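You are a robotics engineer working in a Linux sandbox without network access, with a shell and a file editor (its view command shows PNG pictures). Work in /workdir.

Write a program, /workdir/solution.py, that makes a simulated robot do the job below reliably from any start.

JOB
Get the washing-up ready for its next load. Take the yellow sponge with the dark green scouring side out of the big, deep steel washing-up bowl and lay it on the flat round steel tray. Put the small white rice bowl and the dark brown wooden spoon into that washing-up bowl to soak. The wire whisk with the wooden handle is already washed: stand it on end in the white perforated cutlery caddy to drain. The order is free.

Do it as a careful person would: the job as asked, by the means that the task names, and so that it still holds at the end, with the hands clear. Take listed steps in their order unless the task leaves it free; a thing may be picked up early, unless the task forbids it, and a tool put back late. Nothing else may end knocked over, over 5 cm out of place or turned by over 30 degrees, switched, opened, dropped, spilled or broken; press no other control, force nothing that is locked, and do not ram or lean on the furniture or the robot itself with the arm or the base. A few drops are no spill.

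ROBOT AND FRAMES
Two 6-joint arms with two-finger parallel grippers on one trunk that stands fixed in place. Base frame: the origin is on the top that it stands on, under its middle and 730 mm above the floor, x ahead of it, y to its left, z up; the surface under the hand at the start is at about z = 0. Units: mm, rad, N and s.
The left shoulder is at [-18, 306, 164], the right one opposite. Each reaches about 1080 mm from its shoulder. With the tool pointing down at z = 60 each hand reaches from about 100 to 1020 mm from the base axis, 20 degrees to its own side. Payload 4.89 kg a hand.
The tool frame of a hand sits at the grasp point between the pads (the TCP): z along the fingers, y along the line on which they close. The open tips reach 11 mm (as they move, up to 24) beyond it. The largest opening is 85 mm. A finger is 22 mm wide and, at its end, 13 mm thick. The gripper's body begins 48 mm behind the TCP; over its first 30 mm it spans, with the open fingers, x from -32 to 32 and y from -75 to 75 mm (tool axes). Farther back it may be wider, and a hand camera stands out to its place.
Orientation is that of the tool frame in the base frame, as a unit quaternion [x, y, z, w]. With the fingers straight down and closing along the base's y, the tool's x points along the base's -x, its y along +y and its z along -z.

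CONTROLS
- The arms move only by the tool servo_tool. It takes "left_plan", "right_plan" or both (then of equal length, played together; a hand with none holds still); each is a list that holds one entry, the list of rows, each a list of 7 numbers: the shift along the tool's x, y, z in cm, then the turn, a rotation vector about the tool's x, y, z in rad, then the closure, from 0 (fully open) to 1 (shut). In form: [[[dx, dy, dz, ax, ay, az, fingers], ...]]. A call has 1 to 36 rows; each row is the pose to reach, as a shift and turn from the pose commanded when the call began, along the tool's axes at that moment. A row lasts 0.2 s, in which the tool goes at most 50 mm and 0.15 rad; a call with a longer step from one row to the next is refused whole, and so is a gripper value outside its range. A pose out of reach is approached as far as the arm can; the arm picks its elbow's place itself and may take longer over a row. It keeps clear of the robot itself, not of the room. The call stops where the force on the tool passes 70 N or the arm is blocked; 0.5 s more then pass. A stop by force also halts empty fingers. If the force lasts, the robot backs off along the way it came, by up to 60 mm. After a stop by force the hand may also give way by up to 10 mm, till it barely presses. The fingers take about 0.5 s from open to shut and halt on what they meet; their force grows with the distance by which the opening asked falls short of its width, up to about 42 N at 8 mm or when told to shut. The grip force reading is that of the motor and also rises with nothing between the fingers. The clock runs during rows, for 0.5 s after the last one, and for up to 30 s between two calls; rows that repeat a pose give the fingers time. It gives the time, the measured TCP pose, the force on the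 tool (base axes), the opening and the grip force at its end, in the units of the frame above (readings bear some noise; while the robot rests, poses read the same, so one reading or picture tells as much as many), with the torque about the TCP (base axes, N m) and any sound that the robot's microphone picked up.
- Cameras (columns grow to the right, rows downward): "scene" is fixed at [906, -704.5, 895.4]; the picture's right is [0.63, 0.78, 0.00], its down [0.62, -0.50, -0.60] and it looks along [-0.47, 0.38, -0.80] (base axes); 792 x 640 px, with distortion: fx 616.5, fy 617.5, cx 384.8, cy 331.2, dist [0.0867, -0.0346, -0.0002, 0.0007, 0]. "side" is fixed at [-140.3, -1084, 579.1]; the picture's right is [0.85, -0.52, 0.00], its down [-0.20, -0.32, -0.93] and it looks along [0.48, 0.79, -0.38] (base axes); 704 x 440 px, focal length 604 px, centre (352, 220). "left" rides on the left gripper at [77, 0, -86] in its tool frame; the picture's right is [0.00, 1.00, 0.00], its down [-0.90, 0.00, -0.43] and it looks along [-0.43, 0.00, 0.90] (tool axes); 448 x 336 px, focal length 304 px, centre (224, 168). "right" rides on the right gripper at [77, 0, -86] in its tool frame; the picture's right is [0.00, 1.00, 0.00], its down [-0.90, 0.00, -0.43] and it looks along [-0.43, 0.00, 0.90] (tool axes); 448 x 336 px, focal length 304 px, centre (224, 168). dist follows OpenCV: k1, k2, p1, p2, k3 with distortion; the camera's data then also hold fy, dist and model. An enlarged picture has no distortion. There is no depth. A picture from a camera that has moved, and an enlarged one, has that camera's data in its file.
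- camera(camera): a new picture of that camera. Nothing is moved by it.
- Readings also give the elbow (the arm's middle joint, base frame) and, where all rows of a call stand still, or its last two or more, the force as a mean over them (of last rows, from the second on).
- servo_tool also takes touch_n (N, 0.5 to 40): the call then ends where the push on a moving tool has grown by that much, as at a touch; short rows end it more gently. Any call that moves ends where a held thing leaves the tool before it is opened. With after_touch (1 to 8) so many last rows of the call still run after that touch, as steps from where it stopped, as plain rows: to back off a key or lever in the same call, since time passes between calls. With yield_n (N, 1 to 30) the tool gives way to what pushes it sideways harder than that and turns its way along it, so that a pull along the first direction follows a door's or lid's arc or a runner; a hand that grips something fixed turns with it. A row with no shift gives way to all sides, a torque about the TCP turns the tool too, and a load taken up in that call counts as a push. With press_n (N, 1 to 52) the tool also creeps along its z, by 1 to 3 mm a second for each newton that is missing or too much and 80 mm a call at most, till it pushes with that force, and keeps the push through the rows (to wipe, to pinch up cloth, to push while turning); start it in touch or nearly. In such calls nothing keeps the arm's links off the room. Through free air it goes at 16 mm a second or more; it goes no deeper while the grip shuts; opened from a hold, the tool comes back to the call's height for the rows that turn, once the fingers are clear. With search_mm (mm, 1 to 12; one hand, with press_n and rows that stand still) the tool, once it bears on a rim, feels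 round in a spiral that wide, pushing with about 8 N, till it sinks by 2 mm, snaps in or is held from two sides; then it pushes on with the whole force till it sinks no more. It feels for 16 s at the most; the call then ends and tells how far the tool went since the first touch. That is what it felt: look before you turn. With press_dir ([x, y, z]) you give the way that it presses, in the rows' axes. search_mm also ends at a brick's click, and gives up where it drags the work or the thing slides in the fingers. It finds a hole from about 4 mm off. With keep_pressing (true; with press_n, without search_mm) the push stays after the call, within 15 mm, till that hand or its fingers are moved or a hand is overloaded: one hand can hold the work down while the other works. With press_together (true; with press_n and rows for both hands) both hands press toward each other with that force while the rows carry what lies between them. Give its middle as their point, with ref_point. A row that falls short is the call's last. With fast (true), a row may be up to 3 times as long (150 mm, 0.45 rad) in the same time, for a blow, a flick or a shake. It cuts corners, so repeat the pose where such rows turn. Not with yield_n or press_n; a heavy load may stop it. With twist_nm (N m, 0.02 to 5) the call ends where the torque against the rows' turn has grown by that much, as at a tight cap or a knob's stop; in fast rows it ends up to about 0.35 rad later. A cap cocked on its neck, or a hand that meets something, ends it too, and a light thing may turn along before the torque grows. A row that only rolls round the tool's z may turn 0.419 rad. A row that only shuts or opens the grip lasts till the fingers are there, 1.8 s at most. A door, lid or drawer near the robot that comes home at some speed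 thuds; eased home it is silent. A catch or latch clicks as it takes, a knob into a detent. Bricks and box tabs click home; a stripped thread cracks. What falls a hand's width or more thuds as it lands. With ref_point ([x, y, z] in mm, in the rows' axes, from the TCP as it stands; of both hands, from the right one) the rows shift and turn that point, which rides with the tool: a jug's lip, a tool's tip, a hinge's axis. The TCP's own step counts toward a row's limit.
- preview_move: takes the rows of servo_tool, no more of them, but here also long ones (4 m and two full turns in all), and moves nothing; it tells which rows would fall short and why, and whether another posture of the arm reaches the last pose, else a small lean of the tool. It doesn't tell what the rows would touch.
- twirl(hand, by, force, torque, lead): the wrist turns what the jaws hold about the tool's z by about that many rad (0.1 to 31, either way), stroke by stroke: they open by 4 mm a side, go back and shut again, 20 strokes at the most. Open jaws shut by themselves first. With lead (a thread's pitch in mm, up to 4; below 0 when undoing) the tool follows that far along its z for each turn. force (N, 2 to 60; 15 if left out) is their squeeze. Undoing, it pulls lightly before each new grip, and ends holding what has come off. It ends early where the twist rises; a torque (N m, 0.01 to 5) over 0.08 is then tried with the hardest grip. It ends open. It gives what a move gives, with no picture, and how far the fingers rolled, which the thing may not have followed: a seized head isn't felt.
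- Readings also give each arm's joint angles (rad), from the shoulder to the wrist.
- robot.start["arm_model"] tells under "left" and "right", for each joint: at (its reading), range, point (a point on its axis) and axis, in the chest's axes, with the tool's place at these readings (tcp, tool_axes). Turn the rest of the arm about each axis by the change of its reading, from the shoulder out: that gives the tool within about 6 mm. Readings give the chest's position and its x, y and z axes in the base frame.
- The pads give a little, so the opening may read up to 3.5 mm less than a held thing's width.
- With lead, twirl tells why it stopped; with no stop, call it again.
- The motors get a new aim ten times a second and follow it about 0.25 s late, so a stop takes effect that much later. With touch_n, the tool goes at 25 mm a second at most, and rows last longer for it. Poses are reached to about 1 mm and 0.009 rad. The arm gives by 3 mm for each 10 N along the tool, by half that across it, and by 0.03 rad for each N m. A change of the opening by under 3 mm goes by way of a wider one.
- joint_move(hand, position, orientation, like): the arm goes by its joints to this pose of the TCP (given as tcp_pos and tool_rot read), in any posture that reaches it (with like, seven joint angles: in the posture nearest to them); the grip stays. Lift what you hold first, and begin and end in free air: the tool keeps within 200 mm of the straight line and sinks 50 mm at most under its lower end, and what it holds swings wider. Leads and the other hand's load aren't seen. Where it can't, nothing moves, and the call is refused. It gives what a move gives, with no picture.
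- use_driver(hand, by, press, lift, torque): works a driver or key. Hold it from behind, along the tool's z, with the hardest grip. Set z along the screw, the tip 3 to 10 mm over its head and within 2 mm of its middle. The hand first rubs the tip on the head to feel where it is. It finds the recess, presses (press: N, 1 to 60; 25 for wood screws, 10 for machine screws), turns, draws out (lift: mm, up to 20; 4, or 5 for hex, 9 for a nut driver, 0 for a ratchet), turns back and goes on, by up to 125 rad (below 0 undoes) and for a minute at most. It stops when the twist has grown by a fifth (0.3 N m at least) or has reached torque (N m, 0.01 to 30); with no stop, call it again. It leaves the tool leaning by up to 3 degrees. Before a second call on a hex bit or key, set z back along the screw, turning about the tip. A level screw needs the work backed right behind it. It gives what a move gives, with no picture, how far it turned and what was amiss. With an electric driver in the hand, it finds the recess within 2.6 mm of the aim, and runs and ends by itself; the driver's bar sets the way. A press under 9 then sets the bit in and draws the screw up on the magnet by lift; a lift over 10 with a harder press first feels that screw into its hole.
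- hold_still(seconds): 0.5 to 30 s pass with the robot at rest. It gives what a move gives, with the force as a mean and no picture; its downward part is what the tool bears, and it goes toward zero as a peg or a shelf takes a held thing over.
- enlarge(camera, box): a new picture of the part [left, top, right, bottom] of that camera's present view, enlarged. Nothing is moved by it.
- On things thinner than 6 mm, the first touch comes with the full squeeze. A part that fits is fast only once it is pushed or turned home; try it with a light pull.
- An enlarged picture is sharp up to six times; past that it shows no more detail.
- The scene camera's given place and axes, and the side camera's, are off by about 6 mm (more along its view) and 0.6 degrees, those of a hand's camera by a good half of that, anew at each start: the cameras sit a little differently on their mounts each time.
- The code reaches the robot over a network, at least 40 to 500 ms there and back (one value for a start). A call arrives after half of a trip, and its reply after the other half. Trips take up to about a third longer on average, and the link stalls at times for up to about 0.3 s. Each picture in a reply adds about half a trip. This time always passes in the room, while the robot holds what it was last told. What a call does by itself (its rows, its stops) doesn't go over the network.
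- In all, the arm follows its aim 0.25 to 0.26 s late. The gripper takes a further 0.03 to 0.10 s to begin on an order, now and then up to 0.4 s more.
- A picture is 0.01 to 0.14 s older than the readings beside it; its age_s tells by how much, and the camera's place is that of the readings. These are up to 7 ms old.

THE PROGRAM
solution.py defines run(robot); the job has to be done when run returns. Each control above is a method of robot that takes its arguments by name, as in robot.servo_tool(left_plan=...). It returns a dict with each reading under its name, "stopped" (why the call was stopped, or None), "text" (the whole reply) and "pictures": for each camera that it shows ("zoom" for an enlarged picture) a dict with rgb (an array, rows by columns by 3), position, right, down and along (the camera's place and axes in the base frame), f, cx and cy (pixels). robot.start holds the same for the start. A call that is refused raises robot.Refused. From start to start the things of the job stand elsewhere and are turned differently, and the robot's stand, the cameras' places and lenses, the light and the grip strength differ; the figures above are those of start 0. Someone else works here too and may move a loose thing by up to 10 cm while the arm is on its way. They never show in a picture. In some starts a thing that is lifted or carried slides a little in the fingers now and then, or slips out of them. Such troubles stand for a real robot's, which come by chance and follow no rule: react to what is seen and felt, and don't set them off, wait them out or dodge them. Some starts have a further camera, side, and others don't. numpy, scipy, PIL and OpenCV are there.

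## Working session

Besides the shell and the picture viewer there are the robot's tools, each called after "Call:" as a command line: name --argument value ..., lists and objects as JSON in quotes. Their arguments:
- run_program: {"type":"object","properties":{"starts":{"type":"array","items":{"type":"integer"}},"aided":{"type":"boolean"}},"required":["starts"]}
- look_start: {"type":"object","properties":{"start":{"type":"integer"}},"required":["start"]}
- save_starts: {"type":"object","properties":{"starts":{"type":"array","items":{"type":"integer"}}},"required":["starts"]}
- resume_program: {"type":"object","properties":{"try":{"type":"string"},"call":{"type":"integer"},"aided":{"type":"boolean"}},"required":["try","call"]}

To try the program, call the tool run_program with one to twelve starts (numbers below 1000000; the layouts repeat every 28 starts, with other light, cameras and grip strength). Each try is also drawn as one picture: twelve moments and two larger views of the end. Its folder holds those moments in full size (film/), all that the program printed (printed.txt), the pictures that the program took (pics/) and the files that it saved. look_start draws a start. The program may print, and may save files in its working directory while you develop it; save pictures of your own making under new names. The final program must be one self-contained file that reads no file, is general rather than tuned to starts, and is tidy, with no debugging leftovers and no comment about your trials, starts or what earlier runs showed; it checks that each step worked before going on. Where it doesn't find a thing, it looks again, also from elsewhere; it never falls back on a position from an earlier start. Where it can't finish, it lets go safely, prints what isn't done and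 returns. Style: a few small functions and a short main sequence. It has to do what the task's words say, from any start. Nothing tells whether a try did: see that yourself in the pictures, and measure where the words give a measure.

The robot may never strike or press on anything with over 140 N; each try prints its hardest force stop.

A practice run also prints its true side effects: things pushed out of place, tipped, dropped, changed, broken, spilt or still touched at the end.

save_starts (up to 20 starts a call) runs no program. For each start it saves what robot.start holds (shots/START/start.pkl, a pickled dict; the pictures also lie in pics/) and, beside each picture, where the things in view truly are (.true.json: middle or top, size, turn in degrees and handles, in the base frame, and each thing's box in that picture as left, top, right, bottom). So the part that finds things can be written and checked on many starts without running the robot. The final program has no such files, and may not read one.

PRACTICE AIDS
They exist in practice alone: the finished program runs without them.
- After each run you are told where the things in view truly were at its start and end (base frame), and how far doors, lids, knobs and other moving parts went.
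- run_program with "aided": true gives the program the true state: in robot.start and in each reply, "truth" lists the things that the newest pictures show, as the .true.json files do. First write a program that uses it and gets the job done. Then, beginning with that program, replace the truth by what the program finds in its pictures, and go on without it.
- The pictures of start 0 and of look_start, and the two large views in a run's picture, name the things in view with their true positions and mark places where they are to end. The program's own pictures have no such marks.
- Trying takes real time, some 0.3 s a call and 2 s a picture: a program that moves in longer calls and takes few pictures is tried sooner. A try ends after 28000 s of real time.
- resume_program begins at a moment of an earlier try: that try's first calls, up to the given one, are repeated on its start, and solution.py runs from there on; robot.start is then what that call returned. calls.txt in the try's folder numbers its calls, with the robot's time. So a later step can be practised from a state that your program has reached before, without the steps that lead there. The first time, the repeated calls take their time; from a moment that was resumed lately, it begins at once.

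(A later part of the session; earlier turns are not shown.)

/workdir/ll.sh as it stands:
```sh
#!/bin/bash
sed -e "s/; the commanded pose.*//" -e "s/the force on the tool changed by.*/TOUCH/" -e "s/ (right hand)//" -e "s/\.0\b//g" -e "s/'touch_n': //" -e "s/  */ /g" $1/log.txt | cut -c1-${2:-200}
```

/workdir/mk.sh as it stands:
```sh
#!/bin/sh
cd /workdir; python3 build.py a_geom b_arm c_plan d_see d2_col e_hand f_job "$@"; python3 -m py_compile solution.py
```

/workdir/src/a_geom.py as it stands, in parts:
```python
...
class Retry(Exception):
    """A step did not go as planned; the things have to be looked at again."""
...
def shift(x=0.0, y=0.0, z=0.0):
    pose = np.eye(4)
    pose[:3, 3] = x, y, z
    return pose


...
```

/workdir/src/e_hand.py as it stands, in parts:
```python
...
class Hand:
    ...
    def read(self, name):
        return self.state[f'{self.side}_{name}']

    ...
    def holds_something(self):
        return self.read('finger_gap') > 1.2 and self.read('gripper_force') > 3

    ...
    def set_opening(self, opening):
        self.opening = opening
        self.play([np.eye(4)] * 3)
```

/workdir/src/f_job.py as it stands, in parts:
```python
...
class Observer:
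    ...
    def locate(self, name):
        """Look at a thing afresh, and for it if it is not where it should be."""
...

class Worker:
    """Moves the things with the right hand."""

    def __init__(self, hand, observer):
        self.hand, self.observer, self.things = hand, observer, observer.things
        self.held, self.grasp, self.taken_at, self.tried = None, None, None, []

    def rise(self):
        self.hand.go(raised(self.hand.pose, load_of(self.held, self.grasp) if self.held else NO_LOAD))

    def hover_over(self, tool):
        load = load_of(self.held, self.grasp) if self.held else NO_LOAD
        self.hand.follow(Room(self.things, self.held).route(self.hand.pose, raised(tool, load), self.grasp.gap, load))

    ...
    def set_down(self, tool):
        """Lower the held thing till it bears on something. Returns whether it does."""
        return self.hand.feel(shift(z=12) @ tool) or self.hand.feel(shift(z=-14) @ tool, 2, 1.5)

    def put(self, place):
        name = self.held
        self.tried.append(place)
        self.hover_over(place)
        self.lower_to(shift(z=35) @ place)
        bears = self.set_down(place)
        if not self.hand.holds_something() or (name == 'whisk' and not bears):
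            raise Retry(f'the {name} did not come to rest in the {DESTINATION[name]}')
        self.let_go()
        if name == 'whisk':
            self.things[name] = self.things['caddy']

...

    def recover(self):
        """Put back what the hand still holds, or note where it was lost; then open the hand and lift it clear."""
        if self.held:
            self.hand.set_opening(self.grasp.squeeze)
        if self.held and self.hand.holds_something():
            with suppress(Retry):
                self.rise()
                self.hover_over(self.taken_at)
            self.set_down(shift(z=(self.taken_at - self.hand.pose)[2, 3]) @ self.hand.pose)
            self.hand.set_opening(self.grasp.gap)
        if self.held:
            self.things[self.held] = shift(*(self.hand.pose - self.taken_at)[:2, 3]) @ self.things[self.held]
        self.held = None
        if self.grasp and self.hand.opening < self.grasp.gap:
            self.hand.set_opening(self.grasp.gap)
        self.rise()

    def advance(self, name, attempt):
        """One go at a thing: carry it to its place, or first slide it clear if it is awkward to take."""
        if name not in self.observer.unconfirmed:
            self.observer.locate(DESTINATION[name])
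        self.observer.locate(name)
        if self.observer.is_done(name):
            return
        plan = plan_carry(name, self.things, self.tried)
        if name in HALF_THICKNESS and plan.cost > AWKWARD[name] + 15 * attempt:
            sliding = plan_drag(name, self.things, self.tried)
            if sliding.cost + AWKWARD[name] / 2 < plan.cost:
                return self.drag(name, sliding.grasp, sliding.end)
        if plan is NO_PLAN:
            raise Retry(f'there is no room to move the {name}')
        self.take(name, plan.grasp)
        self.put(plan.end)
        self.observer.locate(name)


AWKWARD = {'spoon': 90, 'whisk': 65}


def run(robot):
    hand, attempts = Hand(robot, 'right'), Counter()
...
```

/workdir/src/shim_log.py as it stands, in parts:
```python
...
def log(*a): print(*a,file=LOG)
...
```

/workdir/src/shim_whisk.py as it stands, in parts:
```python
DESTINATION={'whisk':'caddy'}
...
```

```bash
cd /workdir && python3 - <<'EOF'
p='src/f_job.py'; s=open(p).read()
s=s.replace('''        name = self.held
        self.tried.append(place)
        self.hover_over(place)
''','''        name = self.held
        self.hover_over(place)
        if name == 'whisk' and self.hand.read('finger_gap') < 12:
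            raise Retry('the whisk has turned in the fingers')
        self.tried.append(place)
''')
a=s.index('    def recover(self):'); b=s.index('    def advance(')
s=s[:a]+'''    def put_back(self):
        """Take what the hand still holds back to where it was; note where it was let go or lost."""
        self.hand.set_opening(self.grasp.squeeze)
        if self.hand.holds_something():
            with suppress(Retry):
                self.rise()
                self.hover_over(self.taken_at)
        if self.hand.holds_something():
            self.set_down(shift(z=(self.taken_at - self.hand.pose)[2, 3]) @ self.hand.pose)
        self.things[self.held] = shift(*(self.hand.pose - self.taken_at)[:2, 3]) @ self.things[self.held]
        self.held = None

    def recover(self):
        """Empty the hand, open it and lift it clear."""
        if self.held:
            self.put_back()
        if self.grasp and self.hand.opening < self.grasp.gap:
            self.hand.set_opening(self.grasp.gap)
        self.rise()

'''+s[b:]
s=s.replace('''        if name not in self.observer.unconfirmed:
            self.observer.locate(DESTINATION[name])
''','''        if name not in self.observer.unconfirmed or DESTINATION[name] not in self.things:
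            self.observer.locate(DESTINATION[name])
''')
s=s.replace('''AWKWARD = {'spoon': 90, 'whisk': 65}


''','')
s=s.replace('''class Worker:''','''# The cost of a plan from which it is worth sliding the thing to a better place first.
AWKWARD = {'spoon': 90, 'whisk': 65}


class Worker:''')
open(p,'w').write(s)
EOF
./mk.sh shim_log; cat > sm.sh <<'EOF'
#!/bin/bash
# compact summary of runs: plans, retries, failed looks
for d in /workdir/runs/$1*; do echo "-- $(basename $d): pics $(grep -c 'PIC' $d/log.txt)"; ./ll.sh $d 400 | awk '/PLAN/{printf "%s:%s=%s ", substr($2,6),$3,$4} /^== locate/{n=$3;k=0} /PIC/{k++} /^== (advance|take|drag)/{ if(k>1 && n!="") printf "[%s looks %d] ",n,k; n=""} /RETRY in advance/{sub(/.*advance /,""); printf "!(%s) ",substr($0,1,45); n=""} /sound|heard/{printf "SOUND "} END{if(k>1&&n!="") printf "[%s looks %d] ",n,k; print ""}'; done
EOF
chmod +x sm.sh; ./sm.sh 019
```

```text
-- 019_start10: pics 31
carry:sponge=15 carry:spoon=44 carry:bowl=38 carry:whisk=174 drag:whisk=91 !(the whisk has moved) carry:whisk=268 drag:whisk=57 carry:whisk=54 
-- 019_start11: pics 28
carry:sponge=13 carry:spoon=45 carry:bowl=40 carry:whisk=166 drag:whisk=41 carry:whisk=34 
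-- 019_start13: pics 40
carry:sponge=14 carry:spoon=inf drag:spoon=73 carry:spoon=inf drag:spoon=210 [spoon looks 7] carry:spoon=inf drag:spoon=163 carry:spoon=143 drag:spoon=111 carry:bowl=42 carry:whisk=34 
-- 019_start17: pics 31
carry:sponge=15 carry:spoon=inf drag:spoon=139 carry:spoon=inf drag:spoon=101 carry:spoon=110 carry:bowl=97 carry:whisk=20 
-- 019_start3: pics 34
carry:sponge=16 !(the fingers missed the sponge) carry:sponge=28 !(the fingers missed the sponge) carry:sponge=29 carry:spoon=66 carry:bowl=43 carry:whisk=160 drag:whisk=31 carry:whisk=29 
-- 019_start4: pics 28
carry:sponge=13 carry:spoon=109 drag:spoon=71 carry:bowl=54 !(something stopped the hand on its way down) carry:bowl=55 carry:whisk=11 
```

Call:
run_program --starts '[2,7,12,15,21,23,24,25,26,27]'

```text
start 2: the program ran to its end; ended at 300 s after 99 calls; force stops 0; side effects: none; picture: runs/023_start2/film.png
truly, at the start (base frame, mm): scouring sponge middle [645.0, -421.0, 41.0]; round steel tray top [585.0, -100.0, 3.0], turned -90.0 degrees; rice bowl middle [100.0, -242.0, 31.0], turned -72.0 degrees; steel washing bowl top [595.0, -427.0, 3.0], turned -90.0 degrees; wooden eating spoon middle [300.0, -130.0, 4.0], turned -90.0 degrees; wire egg whisk middle [366.0, -67.0, 9.0], turned 95.0 degrees; cutlery caddy top [365.0, -339.0, 2.0], turned 77.0 degrees; steel washing bowl middle [595.0, -407.0, 69.0], turned -90.0 degrees; plastic cup middle [400.0, -650.0, 56.0], turned -90.0 degrees; cutlery caddy middle [366.0, -334.0, 54.0], turned 76.0 degrees; measuring jug middle [500.0, 220.0, 73.0], turned 60.0 degrees; round steel tray middle [585.0, -100.0, 20.0], turned -90.0 degrees
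truly, at the end (base frame, mm): scouring sponge middle [599.0, -113.0, 24.0]; round steel tray top [585.0, -100.0, 3.0], turned -90.0 degrees; rice bowl middle [607.0, -428.0, 35.0], turned -42.0 degrees; steel washing bowl top [595.0, -427.0, 3.0], turned -90.0 degrees; wooden eating spoon middle [598.0, -389.0, 8.0], turned -161.0 degrees; wire egg whisk middle [363.0, -343.0, 92.0], turned -101.0 degrees; cutlery caddy top [365.0, -339.0, 2.0], turned 77.0 degrees; cutlery caddy middle [366.0, -334.0, 54.0], turned 76.0 degrees; steel washing bowl middle [595.0, -407.0, 69.0], turned -90.0 degrees; plastic cup middle [400.0, -650.0, 56.0], turned -90.0 degrees
spoon: the spoon did not come to rest in the basin
All done.

start 7: the program ran to its end; ended at 294 s after 99 calls; force stops 0; side effects: none; picture: runs/023_start7/film.png
truly, at the start (base frame, mm): scouring sponge middle [645.0, -421.0, 41.0]; round steel tray top [585.0, -100.0, 3.0], turned -90.0 degrees; rice bowl middle [19.0, -241.0, 31.0], turned 88.0 degrees; steel washing bowl top [595.0, -427.0, 3.0], turned -90.0 degrees; wooden eating spoon middle [322.0, -226.0, 4.0], turned 148.0 degrees; wire egg whisk middle [163.0, -89.0, 9.0], turned -90.0 degrees; cutlery caddy top [256.0, -389.0, 2.0], turned 45.0 degrees; plastic cup middle [400.0, -650.0, 56.0], turned -90.0 degrees; steel washing bowl middle [595.0, -407.0, 69.0], turned -90.0 degrees; round steel tray middle [585.0, -100.0, 20.0], turned -90.0 degrees; measuring jug middle [500.0, 220.0, 73.0], turned 60.0 degrees; chopping board middle [515.0, -893.0, 160.0], turned 0.0 degrees; chopping board middle [525.0, -893.0, 160.0], turned 0.0 degrees; mug middle [780.0, 182.0, 48.0], turned -90.0 degrees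; olive oil bottle middle [595.0, 355.0, 144.0], turned 90.0 degrees
truly, at the end (base frame, mm): scouring sponge middle [596.0, -98.0, 24.0]; round steel tray top [585.0, -100.0, 3.0], turned -90.0 degrees; rice bowl middle [610.0, -401.0, 35.0], turned 132.0 degrees; steel washing bowl top [595.0, -427.0, 3.0], turned -90.0 degrees; wooden eating spoon middle [571.0, -428.0, 8.0], turned 120.0 degrees; wire egg whisk middle [261.0, -384.0, 92.0], turned 161.0 degrees; cutlery caddy top [256.0, -389.0, 2.0], turned 45.0 degrees; cutlery caddy middle [259.0, -386.0, 54.0], turned 44.0 degrees; plastic cup middle [400.0, -650.0, 56.0], turned -90.0 degrees; steel washing bowl middle [595.0, -407.0, 69.0], turned -90.0 degrees
All done.

start 12: the program ran to its end; ended at 334 s after 111 calls; force stops 0; side effects: none; picture: runs/023_start12/film.png
truly, at the start (base frame, mm): scouring sponge middle [645.0, -421.0, 41.0]; round steel tray top [585.0, -100.0, 3.0], turned -90.0 degrees; rice bowl middle [-24.0, -172.0, 31.0], turned 45.0 degrees; steel washing bowl top [595.0, -427.0, 3.0], turned -90.0 degrees; wooden eating spoon middle [300.0, -130.0, 4.0], turned -90.0 degrees; wire egg whisk middle [403.0, -67.0, 9.0], turned -85.0 degrees; cutlery caddy top [335.0, -294.0, 2.0], turned 178.0 degrees; round steel tray middle [585.0, -100.0, 20.0], turned -90.0 degrees; cutlery caddy middle [330.0, -294.0, 54.0], turned 177.0 degrees; steel washing bowl middle [595.0, -407.0, 69.0], turned -90.0 degrees; measuring jug middle [500.0, 220.0, 73.0], turned 60.0 degrees; lid middle [595.0, 355.0, 282.0], turned 90.0 degrees; plastic cup middle [400.0, -650.0, 56.0], turned -90.0 degrees
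truly, at the end (base frame, mm): scouring sponge middle [597.0, -109.0, 24.0]; round steel tray top [585.0, -100.0, 3.0], turned -90.0 degrees; rice bowl middle [603.0, -436.0, 37.0], turned -21.0 degrees; steel washing bowl top [595.0, -427.0, 3.0], turned -90.0 degrees; wooden eating spoon middle [604.0, -398.0, 8.0], turned -156.0 degrees; wire egg whisk middle [334.0, -291.0, 92.0], turned -55.0 degrees; cutlery caddy top [335.0, -294.0, 2.0], turned 178.0 degrees; spray bottle trigger middle [198.0, 542.0, 225.0], turned to -0.0 degrees (shut 0.0, open 20.0); cutlery caddy middle [330.0, -294.0, 54.0], turned 177.0 degrees; spray bottle middle [230.0, 560.0, 135.0], turned 30.0 degrees; steel washing bowl middle [595.0, -407.0, 69.0], turned -90.0 degrees
truly, parts that move: spray bottle trigger turns from 0 (shut) to 20 (open) degrees: -0 at the start, -0 to -0 on the way, -0 at the end
spoon: the spoon did not come to rest in the basin
All done.

start 15: the program ran to its end; ended at 2837 s after 777 calls; force stops 0; side effects: whisk on the floor; picture: runs/023_start15/film.png
truly, at the start (base frame, mm): scouring sponge middle [645.0, -471.0, 41.0]; round steel tray top [585.0, -150.0, 3.0], turned -90.0 degrees; rice bowl middle [159.0, -141.0, 31.0], turned -121.0 degrees; steel washing bowl top [595.0, -477.0, 3.0], turned -90.0 degrees; wooden eating spoon middle [313.0, -163.0, 4.0], turned 77.0 degrees; wire egg whisk middle [388.0, -196.0, 9.0], turned -90.0 degrees; cutlery caddy top [318.0, -353.0, 2.0], turned -91.0 degrees; plastic cup middle [400.0, -700.0, 56.0], turned -90.0 degrees; lid middle [595.0, 305.0, 282.0], turned 90.0 degrees; chopping board middle [516.0, -943.0, 160.0], turned 0.0 degrees; measuring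 jug middle [500.0, 170.0, 73.0], turned 60.0 degrees; chopping board middle [525.0, -943.0, 160.0], turned 0.0 degrees; steel washing bowl middle [595.0, -457.0, 69.0], turned -90.0 degrees; round steel tray middle [585.0, -150.0, 20.0], turned -90.0 degrees
truly, at the end (base frame, mm): scouring sponge middle [595.0, -158.0, 24.0]; round steel tray top [582.0, -149.0, 3.0], turned -90.0 degrees; rice bowl middle [575.0, -453.0, 35.0], turned -172.0 degrees; steel washing bowl top [595.0, -477.0, 3.0], turned -90.0 degrees; wooden eating spoon middle [221.0, -102.0, 4.0], turned 66.0 degrees; wire egg whisk middle [-324.0, 182.0, -720.0], turned 104.0 degrees; spray bottle trigger middle [198.0, 492.0, 225.0], turned to -0.0 degrees (shut 0.0, open 20.0); spray bottle middle [230.0, 510.0, 135.0], turned 30.0 degrees; lid middle [595.0, 305.0, 282.0], turned 90.0 degrees; steel washing bowl middle [595.0, -457.0, 69.0], turned -90.0 degrees
truly, parts that move: spray bottle trigger turns from 0 (shut) to 20 (open) degrees: -0 at the start, -0 to -0 on the way, -0 at the end
spoon: the fingers missed the spoon
spoon: the spoon has moved
spoon: stopped in row 2 (right hand): the held thing left the tool; the commanded pose is now the measured one
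spoon: the spoon has moved
whisk: the whisk has turned in the fingers
whisk: the whisk is nowhere to be seen
whisk: the whisk is nowhere to be seen
whisk: the whisk is nowhere to be seen
whisk: the whisk is nowhere to be seen
whisk: the whisk is nowhere to be seen
whisk: the whisk is nowhere to be seen
whisk: the whisk is nowhere to be seen
whisk: the whisk is nowhere to be seen
whisk: the whisk is nowhere to be seen
whisk: the whisk is nowhere to be seen
whisk: the whisk is nowhere to be seen
Not done: spoon, whisk

start 21: the program ran to its end; ended at 847 s after 255 calls; force stops 0; side effects: none; picture: runs/023_start21/film.png
truly, at the start (base frame, mm): scouring sponge middle [645.0, -421.0, 41.0]; round steel tray top [557.0, -66.0, 3.0], turned -91.0 degrees; rice bowl middle [173.0, -192.0, 31.0], turned -132.0 degrees; steel washing bowl top [595.0, -427.0, 3.0], turned -90.0 degrees; wooden eating spoon middle [333.0, -225.0, 4.0], turned -94.0 degrees; wire egg whisk middle [184.0, -52.0, 9.0], turned 178.0 degrees; cutlery caddy top [291.0, -496.0, 2.0], turned 141.0 degrees; plastic cup middle [400.0, -650.0, 56.0], turned -90.0 degrees; cutlery caddy middle [287.0, -493.0, 54.0], turned 140.0 degrees; round steel tray middle [557.0, -66.0, 20.0], turned -91.0 degrees; lid middle [595.0, 355.0, 282.0], turned 90.0 degrees; measuring jug middle [500.0, 220.0, 73.0], turned 60.0 degrees
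truly, at the end (base frame, mm): scouring sponge middle [566.0, -65.0, 24.0]; round steel tray top [557.0, -66.0, 3.0], turned -91.0 degrees; rice bowl middle [588.0, -390.0, 35.0], turned -174.0 degrees; steel washing bowl top [595.0, -427.0, 3.0], turned -90.0 degrees; wooden eating spoon middle [371.0, -201.0, 4.0], turned -82.0 degrees; wire egg whisk middle [288.0, -493.0, 92.0], turned -177.0 degrees; cutlery caddy top [291.0, -496.0, 2.0], turned 141.0 degrees; spray bottle trigger middle [198.0, 542.0, 225.0], turned to -0.0 degrees (shut 0.0, open 20.0); round steel tray middle [557.0, -66.0, 20.0], turned -91.0 degrees; lid middle [595.0, 355.0, 282.0], turned 90.0 degrees; spray bottle middle [230.0, 560.0, 135.0], turned 30.0 degrees; steel washing bowl middle [595.0, -407.0, 69.0], turned -90.0 degrees; cutlery caddy middle [287.0, -493.0, 54.0], turned 140.0 degrees
truly, parts that move: spray bottle trigger turns from 0 (shut) to 20 (open) degrees: -0 at the start, -0 to -0 on the way, -0 at the end
spoon: the fingers missed the spoon
spoon: the spoon has moved
spoon: the spoon has moved
spoon: the spoon has moved
Not done: spoon

start 23: the program ran to its end; ended at 306 s after 99 calls; force stops 0; side effects: none; picture: runs/023_start23/film.png
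truly, at the start (base frame, mm): scouring sponge middle [645.0, -521.0, 41.0]; round steel tray top [585.0, -200.0, 3.0], turned -90.0 degrees; rice bowl middle [102.0, -134.0, 31.0], turned 99.0 degrees; steel washing bowl top [595.0, -527.0, 3.0], turned -90.0 degrees; wooden eating spoon middle [319.0, -176.0, 4.0], turned -89.0 degrees; wire egg whisk middle [386.0, -211.0, 9.0], turned 77.0 degrees; steel washing bowl middle [595.0, -507.0, 69.0], turned -90.0 degrees; measuring jug middle [500.0, 120.0, 73.0], turned 60.0 degrees; cutlery caddy middle [266.0, -490.0, 54.0], turned -100.0 degrees; round steel tray middle [585.0, -200.0, 20.0], turned -90.0 degrees; plastic cup middle [400.0, -750.0, 56.0], turned -90.0 degrees; olive oil bottle middle [595.0, 255.0, 144.0], turned 90.0 degrees
truly, at the end (base frame, mm): scouring sponge middle [595.0, -197.0, 24.0]; round steel tray top [585.0, -200.0, 3.0], turned -90.0 degrees; rice bowl middle [601.0, -522.0, 35.0], turned 146.0 degrees; steel washing bowl top [595.0, -527.0, 3.0], turned -90.0 degrees; wooden eating spoon middle [581.0, -482.0, 8.0], turned -151.0 degrees; wire egg whisk middle [265.0, -479.0, 92.0], turned 54.0 degrees; cutlery caddy middle [266.0, -490.0, 54.0], turned -100.0 degrees; plastic cup middle [400.0, -750.0, 56.0], turned -90.0 degrees; steel washing bowl middle [595.0, -507.0, 69.0], turned -90.0 degrees
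All done.

start 24: the program ran to its end; ended at 287 s after 98 calls; force stops 0; side effects: none; picture: runs/023_start24/film.png
truly, at the start (base frame, mm): scouring sponge middle [645.0, -521.0, 41.0]; round steel tray top [585.0, -200.0, 3.0], turned -90.0 degrees; rice bowl middle [71.0, -169.0, 31.0], turned 19.0 degrees; steel washing bowl top [595.0, -527.0, 3.0], turned -90.0 degrees; wooden eating spoon middle [300.0, -230.0, 4.0], turned -90.0 degrees; wire egg whisk middle [357.0, -170.0, 9.0], turned 78.0 degrees; cutlery caddy top [309.0, -437.0, 2.0], turned 47.0 degrees; cutlery caddy middle [312.0, -433.0, 54.0], turned 46.0 degrees; steel washing bowl middle [595.0, -507.0, 69.0], turned -90.0 degrees; measuring jug middle [500.0, 120.0, 73.0], turned 60.0 degrees; plastic cup middle [400.0, -750.0, 56.0], turned -90.0 degrees
truly, at the end (base frame, mm): scouring sponge middle [599.0, -209.0, 24.0]; round steel tray top [585.0, -200.0, 3.0], turned -90.0 degrees; rice bowl middle [606.0, -522.0, 35.0], turned -172.0 degrees; steel washing bowl top [595.0, -527.0, 3.0], turned -90.0 degrees; wooden eating spoon middle [581.0, -481.0, 8.0], turned -136.0 degrees; wire egg whisk middle [307.0, -431.0, 92.0], turned 32.0 degrees; cutlery caddy top [309.0, -437.0, 2.0], turned 47.0 degrees; cutlery caddy middle [312.0, -433.0, 54.0], turned 46.0 degrees; steel washing bowl middle [595.0, -507.0, 69.0], turned -90.0 degrees
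All done.

start 25: the program ran to its end; ended at 292 s after 99 calls; force stops 0; side effects: none; picture: runs/023_start25/film.png
truly, at the start (base frame, mm): scouring sponge middle [645.0, -421.0, 41.0]; round steel tray top [588.0, -51.0, 3.0], turned -89.0 degrees; rice bowl middle [33.0, -213.0, 31.0], turned -47.0 degrees; steel washing bowl top [595.0, -427.0, 3.0], turned -90.0 degrees; wooden eating spoon middle [305.0, -179.0, 4.0], turned -94.0 degrees; wire egg whisk middle [243.0, -140.0, 9.0], turned 90.0 degrees; cutlery caddy top [217.0, -400.0, 2.0], turned -23.0 degrees; cutlery caddy middle [222.0, -402.0, 54.0], turned -24.0 degrees; round steel tray middle [588.0, -51.0, 20.0], turned -89.0 degrees; measuring jug middle [500.0, 220.0, 73.0], turned 60.0 degrees
truly, at the end (base frame, mm): scouring sponge middle [608.0, -49.0, 24.0]; round steel tray top [588.0, -51.0, 3.0], turned -89.0 degrees; rice bowl middle [589.0, -424.0, 35.0], turned -26.0 degrees; steel washing bowl top [595.0, -427.0, 3.0], turned -90.0 degrees; wooden eating spoon middle [602.0, -379.0, 8.0], turned 179.0 degrees; wire egg whisk middle [216.0, -395.0, 92.0], turned -123.0 degrees; cutlery caddy top [217.0, -400.0, 2.0], turned -23.0 degrees; spray bottle trigger middle [198.0, 542.0, 225.0], turned to -0.0 degrees (shut 0.0, open 20.0); cutlery caddy middle [222.0, -402.0, 54.0], turned -24.0 degrees; spray bottle middle [230.0, 560.0, 135.0], turned 30.0 degrees; plastic cup middle [400.0, -650.0, 56.0], turned -90.0 degrees
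truly, parts that move: spray bottle trigger turns from 0 (shut) to 20 (open) degrees: -0 at the start, -0 to -0 on the way, -0 at the end
All done.

start 26: the program ran to its end; ended at 302 s after 98 calls; force stops 0; side effects: none; picture: runs/023_start26/film.png
truly, at the start (base frame, mm): scouring sponge middle [645.0, -421.0, 41.0]; round steel tray top [607.0, -61.0, 3.0], turned 93.0 degrees; rice bowl middle [172.0, -222.0, 31.0], turned 118.0 degrees; steel washing bowl top [595.0, -427.0, 3.0], turned -90.0 degrees; wooden eating spoon middle [300.0, -130.0, 4.0], turned -90.0 degrees; wire egg whisk middle [373.0, -131.0, 9.0], turned 86.0 degrees; cutlery caddy middle [233.0, -388.0, 54.0], turned 127.0 degrees; plastic cup middle [400.0, -650.0, 56.0], turned -90.0 degrees; steel washing bowl middle [595.0, -407.0, 69.0], turned -90.0 degrees; lid middle [595.0, 355.0, 282.0], turned 90.0 degrees; round steel tray middle [607.0, -61.0, 20.0], turned 93.0 degrees
truly, at the end (base frame, mm): scouring sponge middle [622.0, -65.0, 24.0]; round steel tray top [607.0, -61.0, 3.0], turned 93.0 degrees; rice bowl middle [591.0, -427.0, 35.0], turned 176.0 degrees; steel washing bowl top [595.0, -427.0, 3.0], turned -90.0 degrees; wooden eating spoon middle [599.0, -378.0, 8.0], turned 180.0 degrees; wire egg whisk middle [239.0, -388.0, 92.0], turned 83.0 degrees; spray bottle trigger middle [198.0, 542.0, 225.0], turned to -0.0 degrees (shut 0.0, open 20.0); cutlery caddy middle [233.0, -388.0, 54.0], turned 127.0 degrees; lid middle [595.0, 355.0, 282.0], turned 90.0 degrees; spray bottle middle [230.0, 560.0, 135.0], turned 30.0 degrees; plastic cup middle [400.0, -650.0, 56.0], turned -90.0 degrees; steel washing bowl middle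 [595.0, -407.0, 69.0], turned -90.0 degrees
truly, parts that move: spray bottle trigger turns from 0 (shut) to 20 (open) degrees: -0 at the start, -0 to -0 on the way, -0 at the end
All done.

start 27: the program ran to its end; ended at 336 s after 113 calls; force stops 1, the hardest at 70 N; side effects: none; picture: runs/023_start27/film.png
truly, at the start (base frame, mm): scouring sponge middle [645.0, -471.0, 41.0]; round steel tray top [585.0, -150.0, 3.0], turned -90.0 degrees; rice bowl middle [66.0, -169.0, 31.0], turned 118.0 degrees; steel washing bowl top [595.0, -477.0, 3.0], turned -90.0 degrees; wooden eating spoon middle [247.0, -180.0, 4.0], turned -93.0 degrees; wire egg whisk middle [326.0, -262.0, 9.0], turned -80.0 degrees; cutlery caddy top [233.0, -388.0, 2.0], turned 104.0 degrees; measuring jug middle [500.0, 170.0, 73.0], turned 60.0 degrees; cutlery caddy middle [232.0, -383.0, 54.0], turned 103.0 degrees; round steel tray middle [585.0, -150.0, 20.0], turned -90.0 degrees; olive oil bottle middle [595.0, 305.0, 144.0], turned 90.0 degrees
truly, at the end (base frame, mm): scouring sponge middle [600.0, -148.0, 24.0]; round steel tray top [585.0, -150.0, 3.0], turned -90.0 degrees; rice bowl middle [608.0, -462.0, 35.0], turned -180.0 degrees; steel washing bowl top [595.0, -471.0, 3.0], turned -90.0 degrees; wooden eating spoon middle [583.0, -424.0, 8.0], turned -150.0 degrees; wire egg whisk middle [236.0, -380.0, 92.0], turned -70.0 degrees; cutlery caddy top [233.0, -388.0, 2.0], turned 104.0 degrees; cutlery caddy middle [232.0, -383.0, 54.0], turned 103.0 degrees
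All done.
```

```bash
cd /workdir; ./sm.sh 023 | cut -c1-700; ./ll.sh runs/023_start21 130 | sed -n '/advance spoon 0/,/advance spoon 3/p' | grep -v "see [ctbw]\|locate" | cut -c1-130 | head -90
```

```text
-- 023_start12: pics 28
carry:sponge=16 carry:spoon=44 !(the spoon did not come to rest in the basin) carry:bowl=92 carry:whisk=173 drag:whisk=35 carry:whisk=39 
-- 023_start15: pics 306
carry:sponge=15 carry:spoon=48 !(the fingers missed the spoon) carry:spoon=inf drag:spoon=61 !(the spoon has moved) carry:spoon=inf drag:spoon=70 !(stopped in row 2: the held thing left the too) carry:spoon=inf drag:spoon=71 !(the spoon has moved) carry:bowl=37 carry:whisk=88 drag:whisk=67 !(the whisk has turned in the fingers) !(the whisk is nowhere to be seen) SOUND !(the whisk is nowhere to be seen) !(the whisk is nowhere to be seen) carry:spoon=inf drag:spoon=11 carry:spoon=inf drag:spoon=11 carry:spoon=inf drag:spoon=13 carry:spoon=inf drag:spoon=13 !(the whisk is nowhere to be seen) !(the whisk is nowhere to be seen) !(the whisk is nowhere to be seen) !(the whisk is nowhere to be seen)
-- 023_start2: pics 25
carry:sponge=16 carry:spoon=44 !(the spoon did not come to rest in the basin) carry:bowl=56 carry:whisk=16 
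-- 023_start21: pics 65
carry:sponge=13 carry:spoon=45 !(the fingers missed the spoon) carry:spoon=inf drag:spoon=70 !(the spoon has moved) carry:spoon=inf drag:spoon=68 !(the spoon has moved) carry:spoon=inf drag:spoon=74 !(the spoon has moved) carry:bowl=37 carry:whisk=161 drag:whisk=34 carry:whisk=17 carry:spoon=inf drag:spoon=14 carry:spoon=inf drag:spoon=12 carry:spoon=inf drag:spoon=12 carry:spoon=inf drag:spoon=14 carry:spoon=inf drag:spoon=14 carry:spoon=inf drag:spoon=16 carry:spoon=inf drag:spoon=16 carry:spoon=inf drag:spoon=18 
-- 023_start23: pics 25
carry:sponge=103 carry:spoon=45 carry:bowl=43 carry:whisk=50 
-- 023_start24: pics 25
carry:sponge=14 carry:spoon=67 carry:bowl=43 carry:whisk=16 
-- 023_start25: pics 25
carry:sponge=14 carry:spoon=44 carry:bowl=40 carry:whisk=15 
-- 023_start26: pics 25
carry:sponge=15 carry:spoon=44 carry:bowl=40 carry:whisk=23 
-- 023_start27: pics 28
carry:sponge=12 carry:spoon=44 carry:bowl=41 carry:whisk=164 drag:whisk=23 carry:whisk=14 
-- 023_start7: pics 25
carry:sponge=15 carry:spoon=42 carry:bowl=41 carry:whisk=59 
== advance spoon 0
 133.7 13 [565.5, -421.9, 336.6] F [-0.4, 0.7, 0] gap 85.4 0 
 PIC 12 [ 594. -406. 447.] mount [0 2 5]
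 138.9 12 [324.7, -254, 217.4] F [-0.2, -0.2, 0.1] gap 85.4 0 
 PIC 13 [ 338. -224. 328.] mount [0 2 5]
 see spoon 5.5 [336, -223, 3] yaw -94
 PLAN plan_carry spoon 45 ([22, 0, 115], (28, 0), 0, 'tilt', 0, [573, -380, 58]) 1.3s
== take spoon
 145 8 [335.6, -238.8, 188.5] F [0.3, 0.2, 0.5] gap 28.2 0.1 
 150.2 22 {4} [335.5, -241.1, 80.7] F [-0.7, 0, -0.5] gap 27.8 0 
== confirm spoon
 PIC 14 [ 342. -165. 167.] mount [0 2 5]
 see spoon 9.5 [335, -222, 3] yaw -94
 153.9 10 {4} [333.9, -242.3, 33.1] F [-0.6, 0, -0.4] gap 28.6 0 
 156.7 12 {3} [335.1, -241.2, 23.7] F [-0.3, 0, 0.8] gap 28.6 0.2 stopped in row 10: TOUCH
 158.3 3 [335, -240.5, 23.9] F [0.3, -0.7, 0.9] gap 0 24.8 
!! RETRY in take the fingers missed the spoon
!! RETRY in advance the fingers missed the spoon
== recover
 159.9 3 [335, -240.5, 23.8] F [0.4, 0.3, 0.4] gap 28.2 0.1 
 162.6 10 [332.3, -240.8, 192.4] F [0.3, 1.2, 0.1] gap 28.2 0.1 
== advance spoon 1
 166.6 13 [574, -434.6, 339.6] F [-0.5, -0.4, -0.3] gap 85.1 0 
 PIC 15 [ 596. -410. 450.] mount [0 2 5]
 172 13 [328.6, -249, 210.3] F [0.2, -0.7, -0.4] gap 85.1 0 
 PIC 16 [ 341. -219. 321.] mount [0 2 5]
 see spoon 10.6 [244, -202, 3] yaw -81
 PLAN plan_carry spoon inf None 0.2s
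 PLAN plan_drag spoon 70 ([20, -3, 138], (46, 24), 48, 'tilt', 16, [313, -243, 23]) 7.1s
== drag spoon
 185.2 15 [251.6, -245.7, 195.3] F [-0.2, -0.4, 0.4] gap 45.9 0 
 190.8 24 {4} [252.7, -242.1, 77.6] F [-0.9, 0.1, -0.3] gap 45.9 0.1 
== confirm spoon
 PIC 17 [ 216. -210. 182.] mount [0 2 5]
 see spoon 0.1 [243, -202, 3] yaw -80
!! RETRY in confirm the spoon has moved
!! RETRY in drag the spoon has moved
!! RETRY in advance the spoon has moved
== recover
 193.6 7 [252.3, -242.1, 194] F [0.1, -0.7, -0.7] gap 45.9 0.1 
== advance spoon 2
 197.8 16 [610.8, -434, 338.5] F [0.3, 0.2, -0.2] gap 85.2 0 
 PIC 18 [ 601. -404. 449.] mount [0 2 5]
 see spoon 19.1 [244, -201, 3] yaw -80
 202.7 15 [319.1, -213.1, 199.8] F [0.3, 0.2, 0.1] gap 85.2 0.1 
 PIC 19 [ 311. -212. 315.] mount [0 2 5]
 see spoon 12.1 [242, -202, 3] yaw -80
 PLAN plan_carry spoon inf None 0.2s
 PLAN plan_drag spoon 68 ([20, 0, 15], (46, 24), 45, 'tilt', 0, [339, -121, 23]) 5.6s
== drag spoon
 214.2 16 [231.3, -123.3, 191.7] F [-0.5, 0, 0.5] gap 46.2 0 
 219.6 23 {4} [227.3, -121.8, 79.4] F [-0.2, -0.7, 0.7] gap 46.1 0 
== confirm spoon
 PIC 20 [ 189. -188. 166.] mount [0 2 5]
 see spoon 0 
!! RETRY in confirm the spoon has moved
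!! RETRY in drag the spoon has moved
!! RETRY in advance the spoon has moved
== recover
 222.2 7 [225.6, -122.6, 192] F [0, 0.7, -0.1] gap 46.4 0.1 
== advance spoon 3
```

```bash
cd /workdir && export OMP_NUM_THREADS=1 OPENBLAS_NUM_THREADS=1; ./ll.sh runs/023_start21 140 | sed -n '/advance spoon 4/,/advance spoon 5/p' | grep "PIC\|see\|PLAN"; ./ll.sh runs/023_start21 140 | sed -n '/advance spoon 10/,$p' | grep "PIC\|see sp\|PLAN"; python3 lk.py 023s21:17:spoon 023s21:20:spoon; cp /tmp/m.png /tmp/m1.png;  ./ll.sh runs/023_start15 150 | sed -n '/advance whisk 0/,/advance whisk 1/p' | grep -v "see [ctb]\|locate"; ./ll.sh runs/023_start27 220 | grep -B5 -A4 "70 N\|passed\|blocked" | head -30
```

```text
 PIC 38 [ 599. -407. 448.] mount [0 2 5]
 see basin 1 [596, -406, 0] yaw 0
 PIC 39 [ 715. -477. 441.] mount [0 2 5]
 see basin 0.6 [598, -408, 0] yaw 0
 PIC 40 [ 687. -500. 409.] mount [0 2 5]
 see basin 0.6 [600, -410, 0] yaw 0
 see spoon 6.6 [243, -203, 3] yaw -81
 PIC 41 [ 630. -531. 438.] mount [0 2 5]
 see basin 0.7 [598, -410, 0] yaw 0
 PIC 42 [ 550. -314. 451.] mount [0 2 3]
 see basin 1.1 [594, -408, 0] yaw 0
 PIC 43 [ 240. -205. 326.] mount [0 2 5]
 see spoon 11.5 [242, -204, 3] yaw -80
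 PLAN plan_carry spoon inf None 3.6s
 PLAN plan_drag spoon 14 ([22, 0, 75], (26, 4), 3, 'tilt', 0, [299, -182, 25]) 7.5s
 PIC 44 [ 253. -259. 166.] mount [0 2 5]
 see spoon 8.1 [241, -201, 3] yaw -80
 PIC 60 [ 596. -405. 450.] mount [0 2 3]
 see spoon 10.1 [367, -197, 3] yaw -83
 PIC 61 [ 373. -197. 324.] mount [0 2 3]
 see spoon 12.9 [367, -201, 3] yaw -82
 PLAN plan_carry spoon inf None 3.9s
 PLAN plan_drag spoon 16 ([22, 0, 115], (26, 4), 5, 'tilt', 0, [310, -219, 25]) 6.2s
 PIC 62 [ 362. -144. 166.] mount [0 2 3]
 see spoon 7.2 [369, -201, 3] yaw -82
 PIC 63 [ 595. -403. 448.] mount [0 2 3]
 see spoon 8.4 [314, -198, 3] yaw -84
 PIC 64 [ 315. -199. 324.] mount [0 2 3]
 see spoon 5.7 [312, -201, 3] yaw -82
 PLAN plan_carry spoon inf None 4.2s
 PLAN plan_drag spoon 18 ([22, 0, 55], (26, 4), 7, 'tilt', 0, [366, -159, 25]) 7.0s
 PIC 65 [296. -83. 167.] mount [0 2 3]
 see spoon 3.2 [312, -200, 3] yaw -82
== advance whisk 0
 310.7 16 [327.8, -385.7, 260] F [0.6, -0.7, 0.1] gap 85.3 0.1 
 PIC 28 [ 316. -354. 371.] mount [ 0 -2 3]
 see spoon 15.5 [221, -138, 3] yaw 66
 see whisk 9.5 [389, -150, 9] yaw -91
 314.7 11 [415, -166.8, 226.1] F [-0.6, 0.5, 0] gap 85.3 0 
 PIC 29 [ 386. -149. 337.] mount [ 0 -2 3]
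 see spoon 7 [219, -139, 3] yaw 67
 see whisk 29.7 [386, -147, 8] yaw -90
 PLAN plan_carry whisk 88 ([16, 0, 148], (34, 0), 62, 'tilt', 0, [333, -333, 151]) 0.2s
 PLAN plan_drag whisk 67 ([16, 0, 80], (35, 13), 30, 'tilt', 16, [331, -88, 25]) 3.1s
== take whisk
 324.9 23 [388.9, -250.5, 192.5] F [-0.3, -0.5, -0.1] gap 34.2 0.2 
 330.1 23 {4} [385.2, -253, 79.9] F [-0.8, -0.9, 0.4] gap 34.2 0.1 
== confirm whisk
 PIC 30 [ 384. -329. 166.] mount [ 0 -2 3]
 see whisk 23.2 [389, -151, 9] yaw -90
 333 10 {4} [388.4, -256.1, 34] F [0.8, 0.8, 0.7] gap 34.2 0.1 
 335.9 14 {3} [389.1, -254.8, 23.2] F [-0.1, -0.6, 0.2] gap 34.2 0.1 stopped in row 11: TOUCH
 337.2 3 [389.5, -254.8, 24.2] F [0, -0.9, 2.2] gap 18.6 37.9 
== confirm whisk
 PIC 31 [ 388. -330. 111.] mount [ 0 -2 3]
 see whisk 0 
 340.1 10 [387.8, -255.5, 196.2] F [0.4, 1.1, 0.5] gap 18.6 37.7 
== put
 346 26 [333.5, -333.5, 318.3] F [0.7, -0.3, -0.4] gap 2.1 31.2 
!! RETRY in put the whisk has turned in the fingers
!! RETRY in advance the whisk has turned in the fingers
== recover
 347.1 3 [333.4, -333.6, 318.3] F [-0.8, -0.8, -0.2] gap 2.1 30.5 
 348.3 3 [334.8, -332.6, 339.8] F [-0.2, -0.6, 0.1] gap 2.1 30.5 
 353.6 23 [388.1, -259, 195] F [0.7, -0.9, -0.7] gap 2.1 31.3 
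 360.6 32 {4} [388.8, -255.1, 36.6] F [0, -0.2, 0.1] gap 2.1 31.4 
 362.6 18 {2} [388.9, -256.8, 28.5] F [0.2, -0.6, 0.3] gap 2.1 31.3 stopped in row 7: TOUCH
 364 3 [388.9, -256.8, 28.4] F [0.1, -0.2, -0.2] gap 34.1 0 
 366.6 10 [387.3, -256.4, 190.2] F [-0.7, -0.1, -0.7] gap 34.1 0 
== advance whisk 1
== confirm whisk
 PIC 23 [ 336. -322. 165.] mount [ 1 -1 -4]
 see whisk 37.1 [318, -214, 8] yaw -80
 260.6 10 {4} [323.4, -244.9, 32.7] F [-0.7, 0, 0.7] gap 34.9 0 
 263.3 13 {3} [323.7, -245.7, 23] F [-1.1, 0.2, 0] gap 34.9 0.1 stopped in row 10: TOUCH
 264.4 3 [323.8, -245.5, 24.3] F [0.4, -0.4, 1.8] gap 15.6 9 stopped in row 2: the force on the tool passed its limit at 70 N (the reading 
 265.4 2 [323.6, -245.4, 27.6] F [-0.4, -0.3, 0.6] gap 15.6 9.1 
 268.6 13 {6} [353, -193.8, 27.3] F [0.1, -1, -0.4] gap 15.6 9.4 
== recover
 270 3 [352.9, -193.8, 27.2] F [0.9, -0.1, 0.7] gap 34.9 0 
```

View /tmp/m1.png

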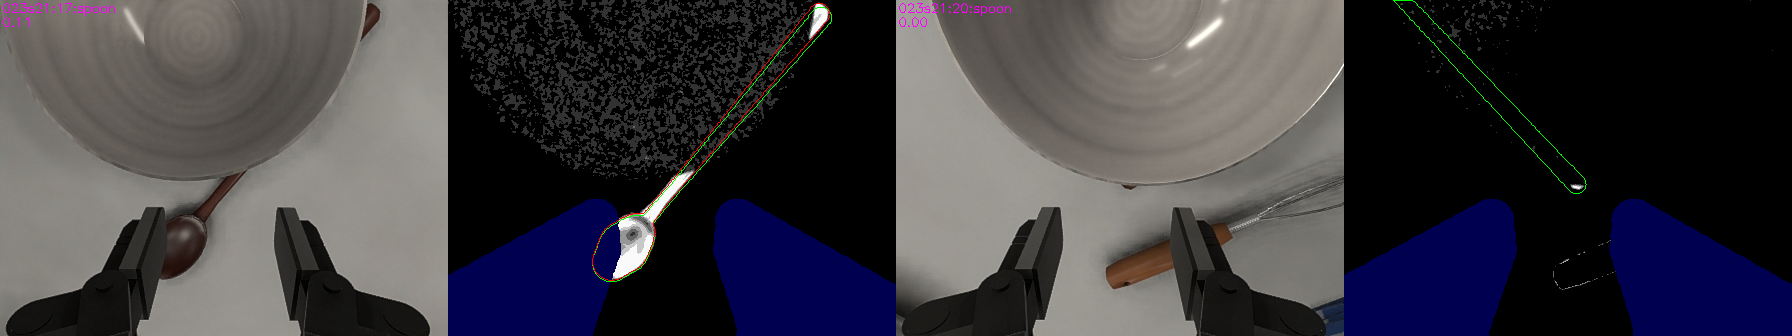

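```bash
cd /workdir && export OMP_NUM_THREADS=1 OPENBLAS_NUM_THREADS=1; grep -n "70 N" runs/023_start27/log.txt runs/023_start27/printed.txt runs/023_start27/calls.txt| cut -c1-400; grep -n "sound\|heard" runs/023_start15/log.txt | cut -c1-250; ./ll.sh runs/023_start15 150 | sed -n '/advance whisk 1/,/advance whisk 2/p' | head -12; ls runs/023_start15/pics | wc -l; python3 lk.py 023s15:30 023s15:31 023s15:32 023s15:33 023s15:34 023s15:36 023s15:40 023s15:50
```

```text
runs/023_start27/log.txt:155:   264.4 3  [323.8, -245.5, 24.3] F [0.4, -0.4, 1.8] gap 15.6 9.0 stopped in row 2 (right hand): the force on the tool passed its limit at 70 N (the reading 
411:   567.9 18  [-121.5, -158.3, 339.0] F [0.5, 0.3, -0.4] gap 84.7 0.0  ['heard: thud']
== advance whisk 1
== locate whisk
 369.9 11 [365.2, -128.7, 228.8] F [-0.8, -0.4, -0.4] gap 84.7 0.1 
 PIC 32 [ 384. -152. 340.] mount [ 0 -2 3]
 see spoon 9.3 [225, -144, 3] yaw 67
 see whisk 0 
 374.5 9 [308.9, -316.7, 220.1] F [0.4, 0.4, 0.3] gap 84.7 0 
 PIC 33 [ 319. -346. 331.] mount [ 0 -2 3]
 see caddy 1.7 [318, -354, 0] yaw 0
 see spoon 23.9 [224, -145, 3] yaw 66
 see whisk 0 
 378.4 10 [426.2, -128.2, 226.8] F [0.2, 0.4, 0.2] gap 84.7 0 
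620
```

View /tmp/m.png

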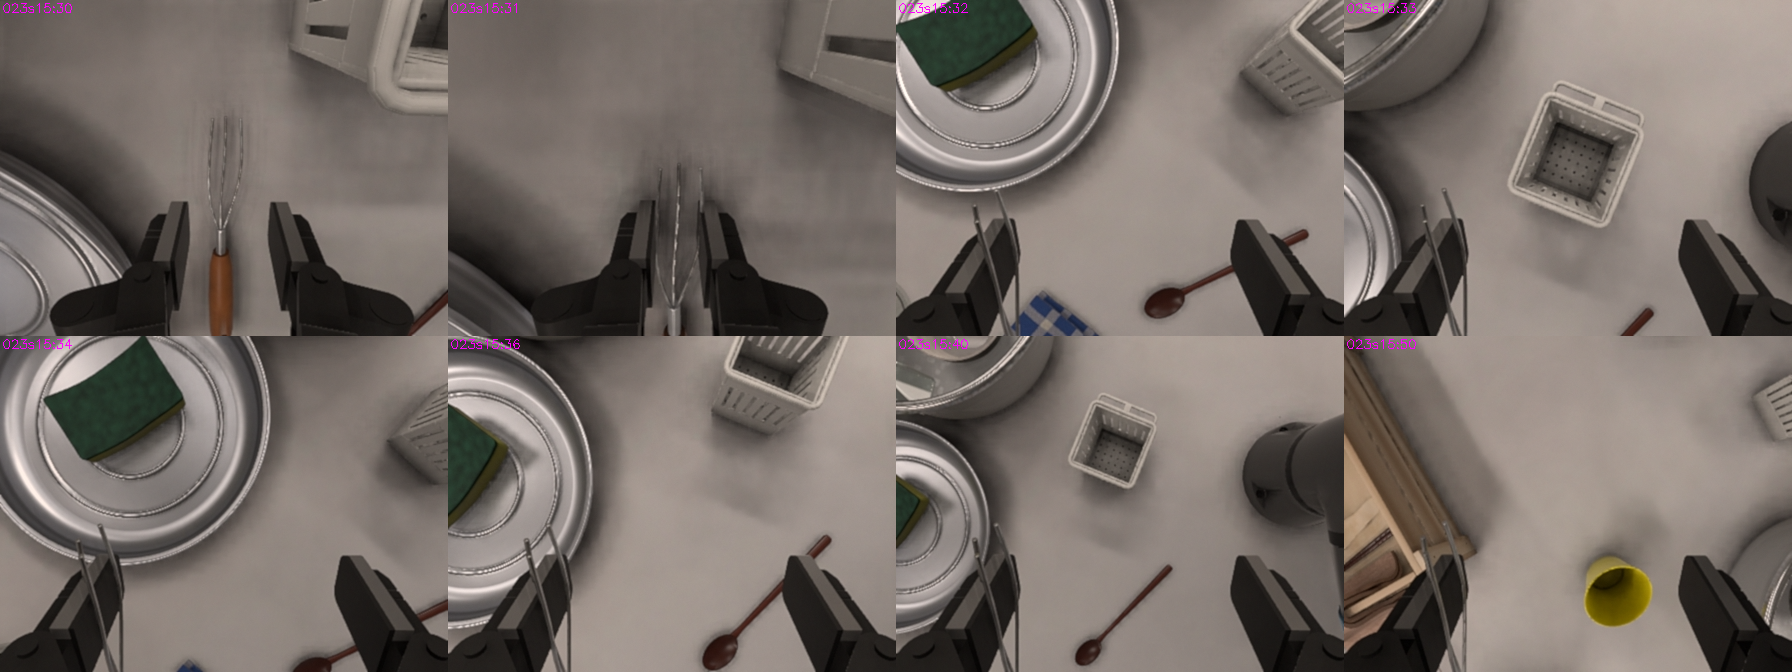

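```bash
cd /workdir; for d in runs/016_* runs/017_*; do echo -n "$d: "; ./ll.sh $d 200 | awk '/whisk/{w=1} w&&/gap/{for(i=1;i<NF;i++) if($i=="gap"&&$(i+2)>5) printf "%s/%s ",$(i+1),int($(i+2))} END{print ""}' | cut -c1-200; done; ./ll.sh runs/023_start15 150 | sed -n '/advance spoon 2/,/advance spoon 3/p' | grep -v "see [ctbw]\|locate\|PIC"
```

```text
runs/016_start2: 19/19 19/19 19/19 19/19 19/20 19/19 17.8/19 0.1/16 0.1/16 
runs/016_start6: 19.1/24 19.1/25 19.1/24 18.7/24 18.7/24 18.7/24 17.9/25 17.9/24 17.9/24 0/20 0/20 0/20 0.1/19 0.1/20 0.1/20 17.5/25 11.2/25 16.2/25 
runs/017_start0: 
runs/017_start10: 
runs/017_start11: 
runs/017_start17: 
runs/017_start19: 
runs/017_start21: 
runs/017_start22: 
runs/017_start23: 
runs/017_start3: 
runs/017_start4: 
== advance spoon 2
 196.4 20 [620.6, -474.8, 338] F [0.2, 0.1, 0] gap 85 0 
 201.9 18 [303.9, -132.1, 202.5] F [0.1, 0, 0] gap 85 0 
 see spoon 16.4 [221, -144, 3] yaw 67
 PLAN plan_carry spoon inf None 0.2s
 PLAN plan_drag spoon 70 ([20, 3, 138], (46, 24), 48, 'tilt', 16, [300, -106, 23]) 4.7s
== drag spoon
 211.1 8 [241.2, -106.4, 193.3] F [0.3, 0.3, -0.2] gap 45.9 0 
 216.3 23 {4} [237.8, -105.3, 76.9] F [-1.1, -0.4, -0.3] gap 45.9 0.1 
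== confirm spoon
 see spoon 2.2 [221, -144, 3] yaw 66
 219.1 9 {4} [241.2, -108.7, 32.3] F [0, 0, -0.2] gap 45.9 0 
 221.7 13 {3} [240.4, -107.1, 24] F [0.6, 1.1, 2] gap 45.9 0.2 stopped in row 10: TOUCH
 223.1 3 [240.4, -107.1, 26.1] F [-0.8, -0.4, 7.2] gap 24.7 3.3 
 224.3 2 [239.2, -106.8, 27.3] F [0.9, -0.1, -0.3] gap 24.2 0.1 stopped in row 2: the held thing left the tool
!! RETRY in drag stopped in row 2: the held thing left the tool
!! RETRY in advance stopped in row 2: the held thing left the tool
== recover
 225.7 3 [239.2, -106.8, 27.2] F [-0.1, -0.5, -0.2] gap 46 0 
 228.2 10 [238.6, -106.3, 193.1] F [-0.1, 0.1, 0.5] gap 46 0.1 
== advance spoon 3
```

```bash
cd /workdir && for d in runs/017_*; do echo -n "$d: "; tail -22 $d/log.txt | grep -o "gap [0-9.]* [0-9.]*" | awk '$3>5{printf "%s/%d ",$2,$3}'; echo; done; f=$(grep -l "gap 6.9" runs/017_*/log.txt | tail -1); echo $f; tail -28 $f | cut -c1-190 | sed 's/  */ /g'
```

```text
runs/017_start0: 
runs/017_start10: 
runs/017_start11: 
runs/017_start17: 
runs/017_start19: 
runs/017_start21: 
runs/017_start22: 
runs/017_start23: 
runs/017_start3: 
runs/017_start4: 
```

```bash
cd /workdir && grep -l " 6\.9 " runs/01[67]_*/log.txt; tail -25 runs/017_start0/log.txt | cut -c1-170 | sed 's/  */ /g'
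```

```text
 4.3 17 [332.1, 560.4, 479.7] F [-0.5, -0.2, 0.9] gap 84.9 0.1 
 8.7 18 [600.7, -416.7, 490.2] F [-0.2, 0.9, 0.8] gap 85.0 0.0 
 look ['basin', 'tray', 'caddy', 'bowl', 'spoon', 'whisk', 'sponge']
 12.7 11 [419.7, -618.4, 447.7] F [0.9, -0.4, 0.3] gap 85.0 0.0 
 look ['basin', 'tray', 'caddy', 'bowl', 'spoon', 'whisk', 'sponge']
 16.4 12 [290.4, -345.6, 430.5] F [0.2, 0.0, 0.0] gap 85.0 0.0 
 look ['basin', 'tray', 'caddy', 'bowl', 'spoon', 'whisk', 'sponge']
 20.4 13 [64.4, -154.9, 392.1] F [-0.7, 1.0, -0.8] gap 85.0 0.0 
 look ['basin', 'tray', 'caddy', 'bowl', 'spoon', 'whisk', 'sponge']
 23.7 10 [296.3, -84.0, 406.7] F [-0.2, 0.2, 0.3] gap 85.0 0.1 
 look ['basin', 'tray', 'caddy', 'bowl', 'spoon', 'whisk', 'sponge']
 27.2 11 [443.8, 116.9, 469.4] F [0.2, -0.5, -0.4] gap 85.0 0.1 
 look ['basin', 'tray', 'caddy', 'bowl', 'spoon', 'whisk', 'sponge']
 30.8 11 [609.2, -99.1, 448.1] F [0.5, 0.3, -0.8] gap 85.0 0.0 
 look ['basin', 'tray', 'caddy', 'bowl', 'spoon', 'whisk', 'sponge']
```

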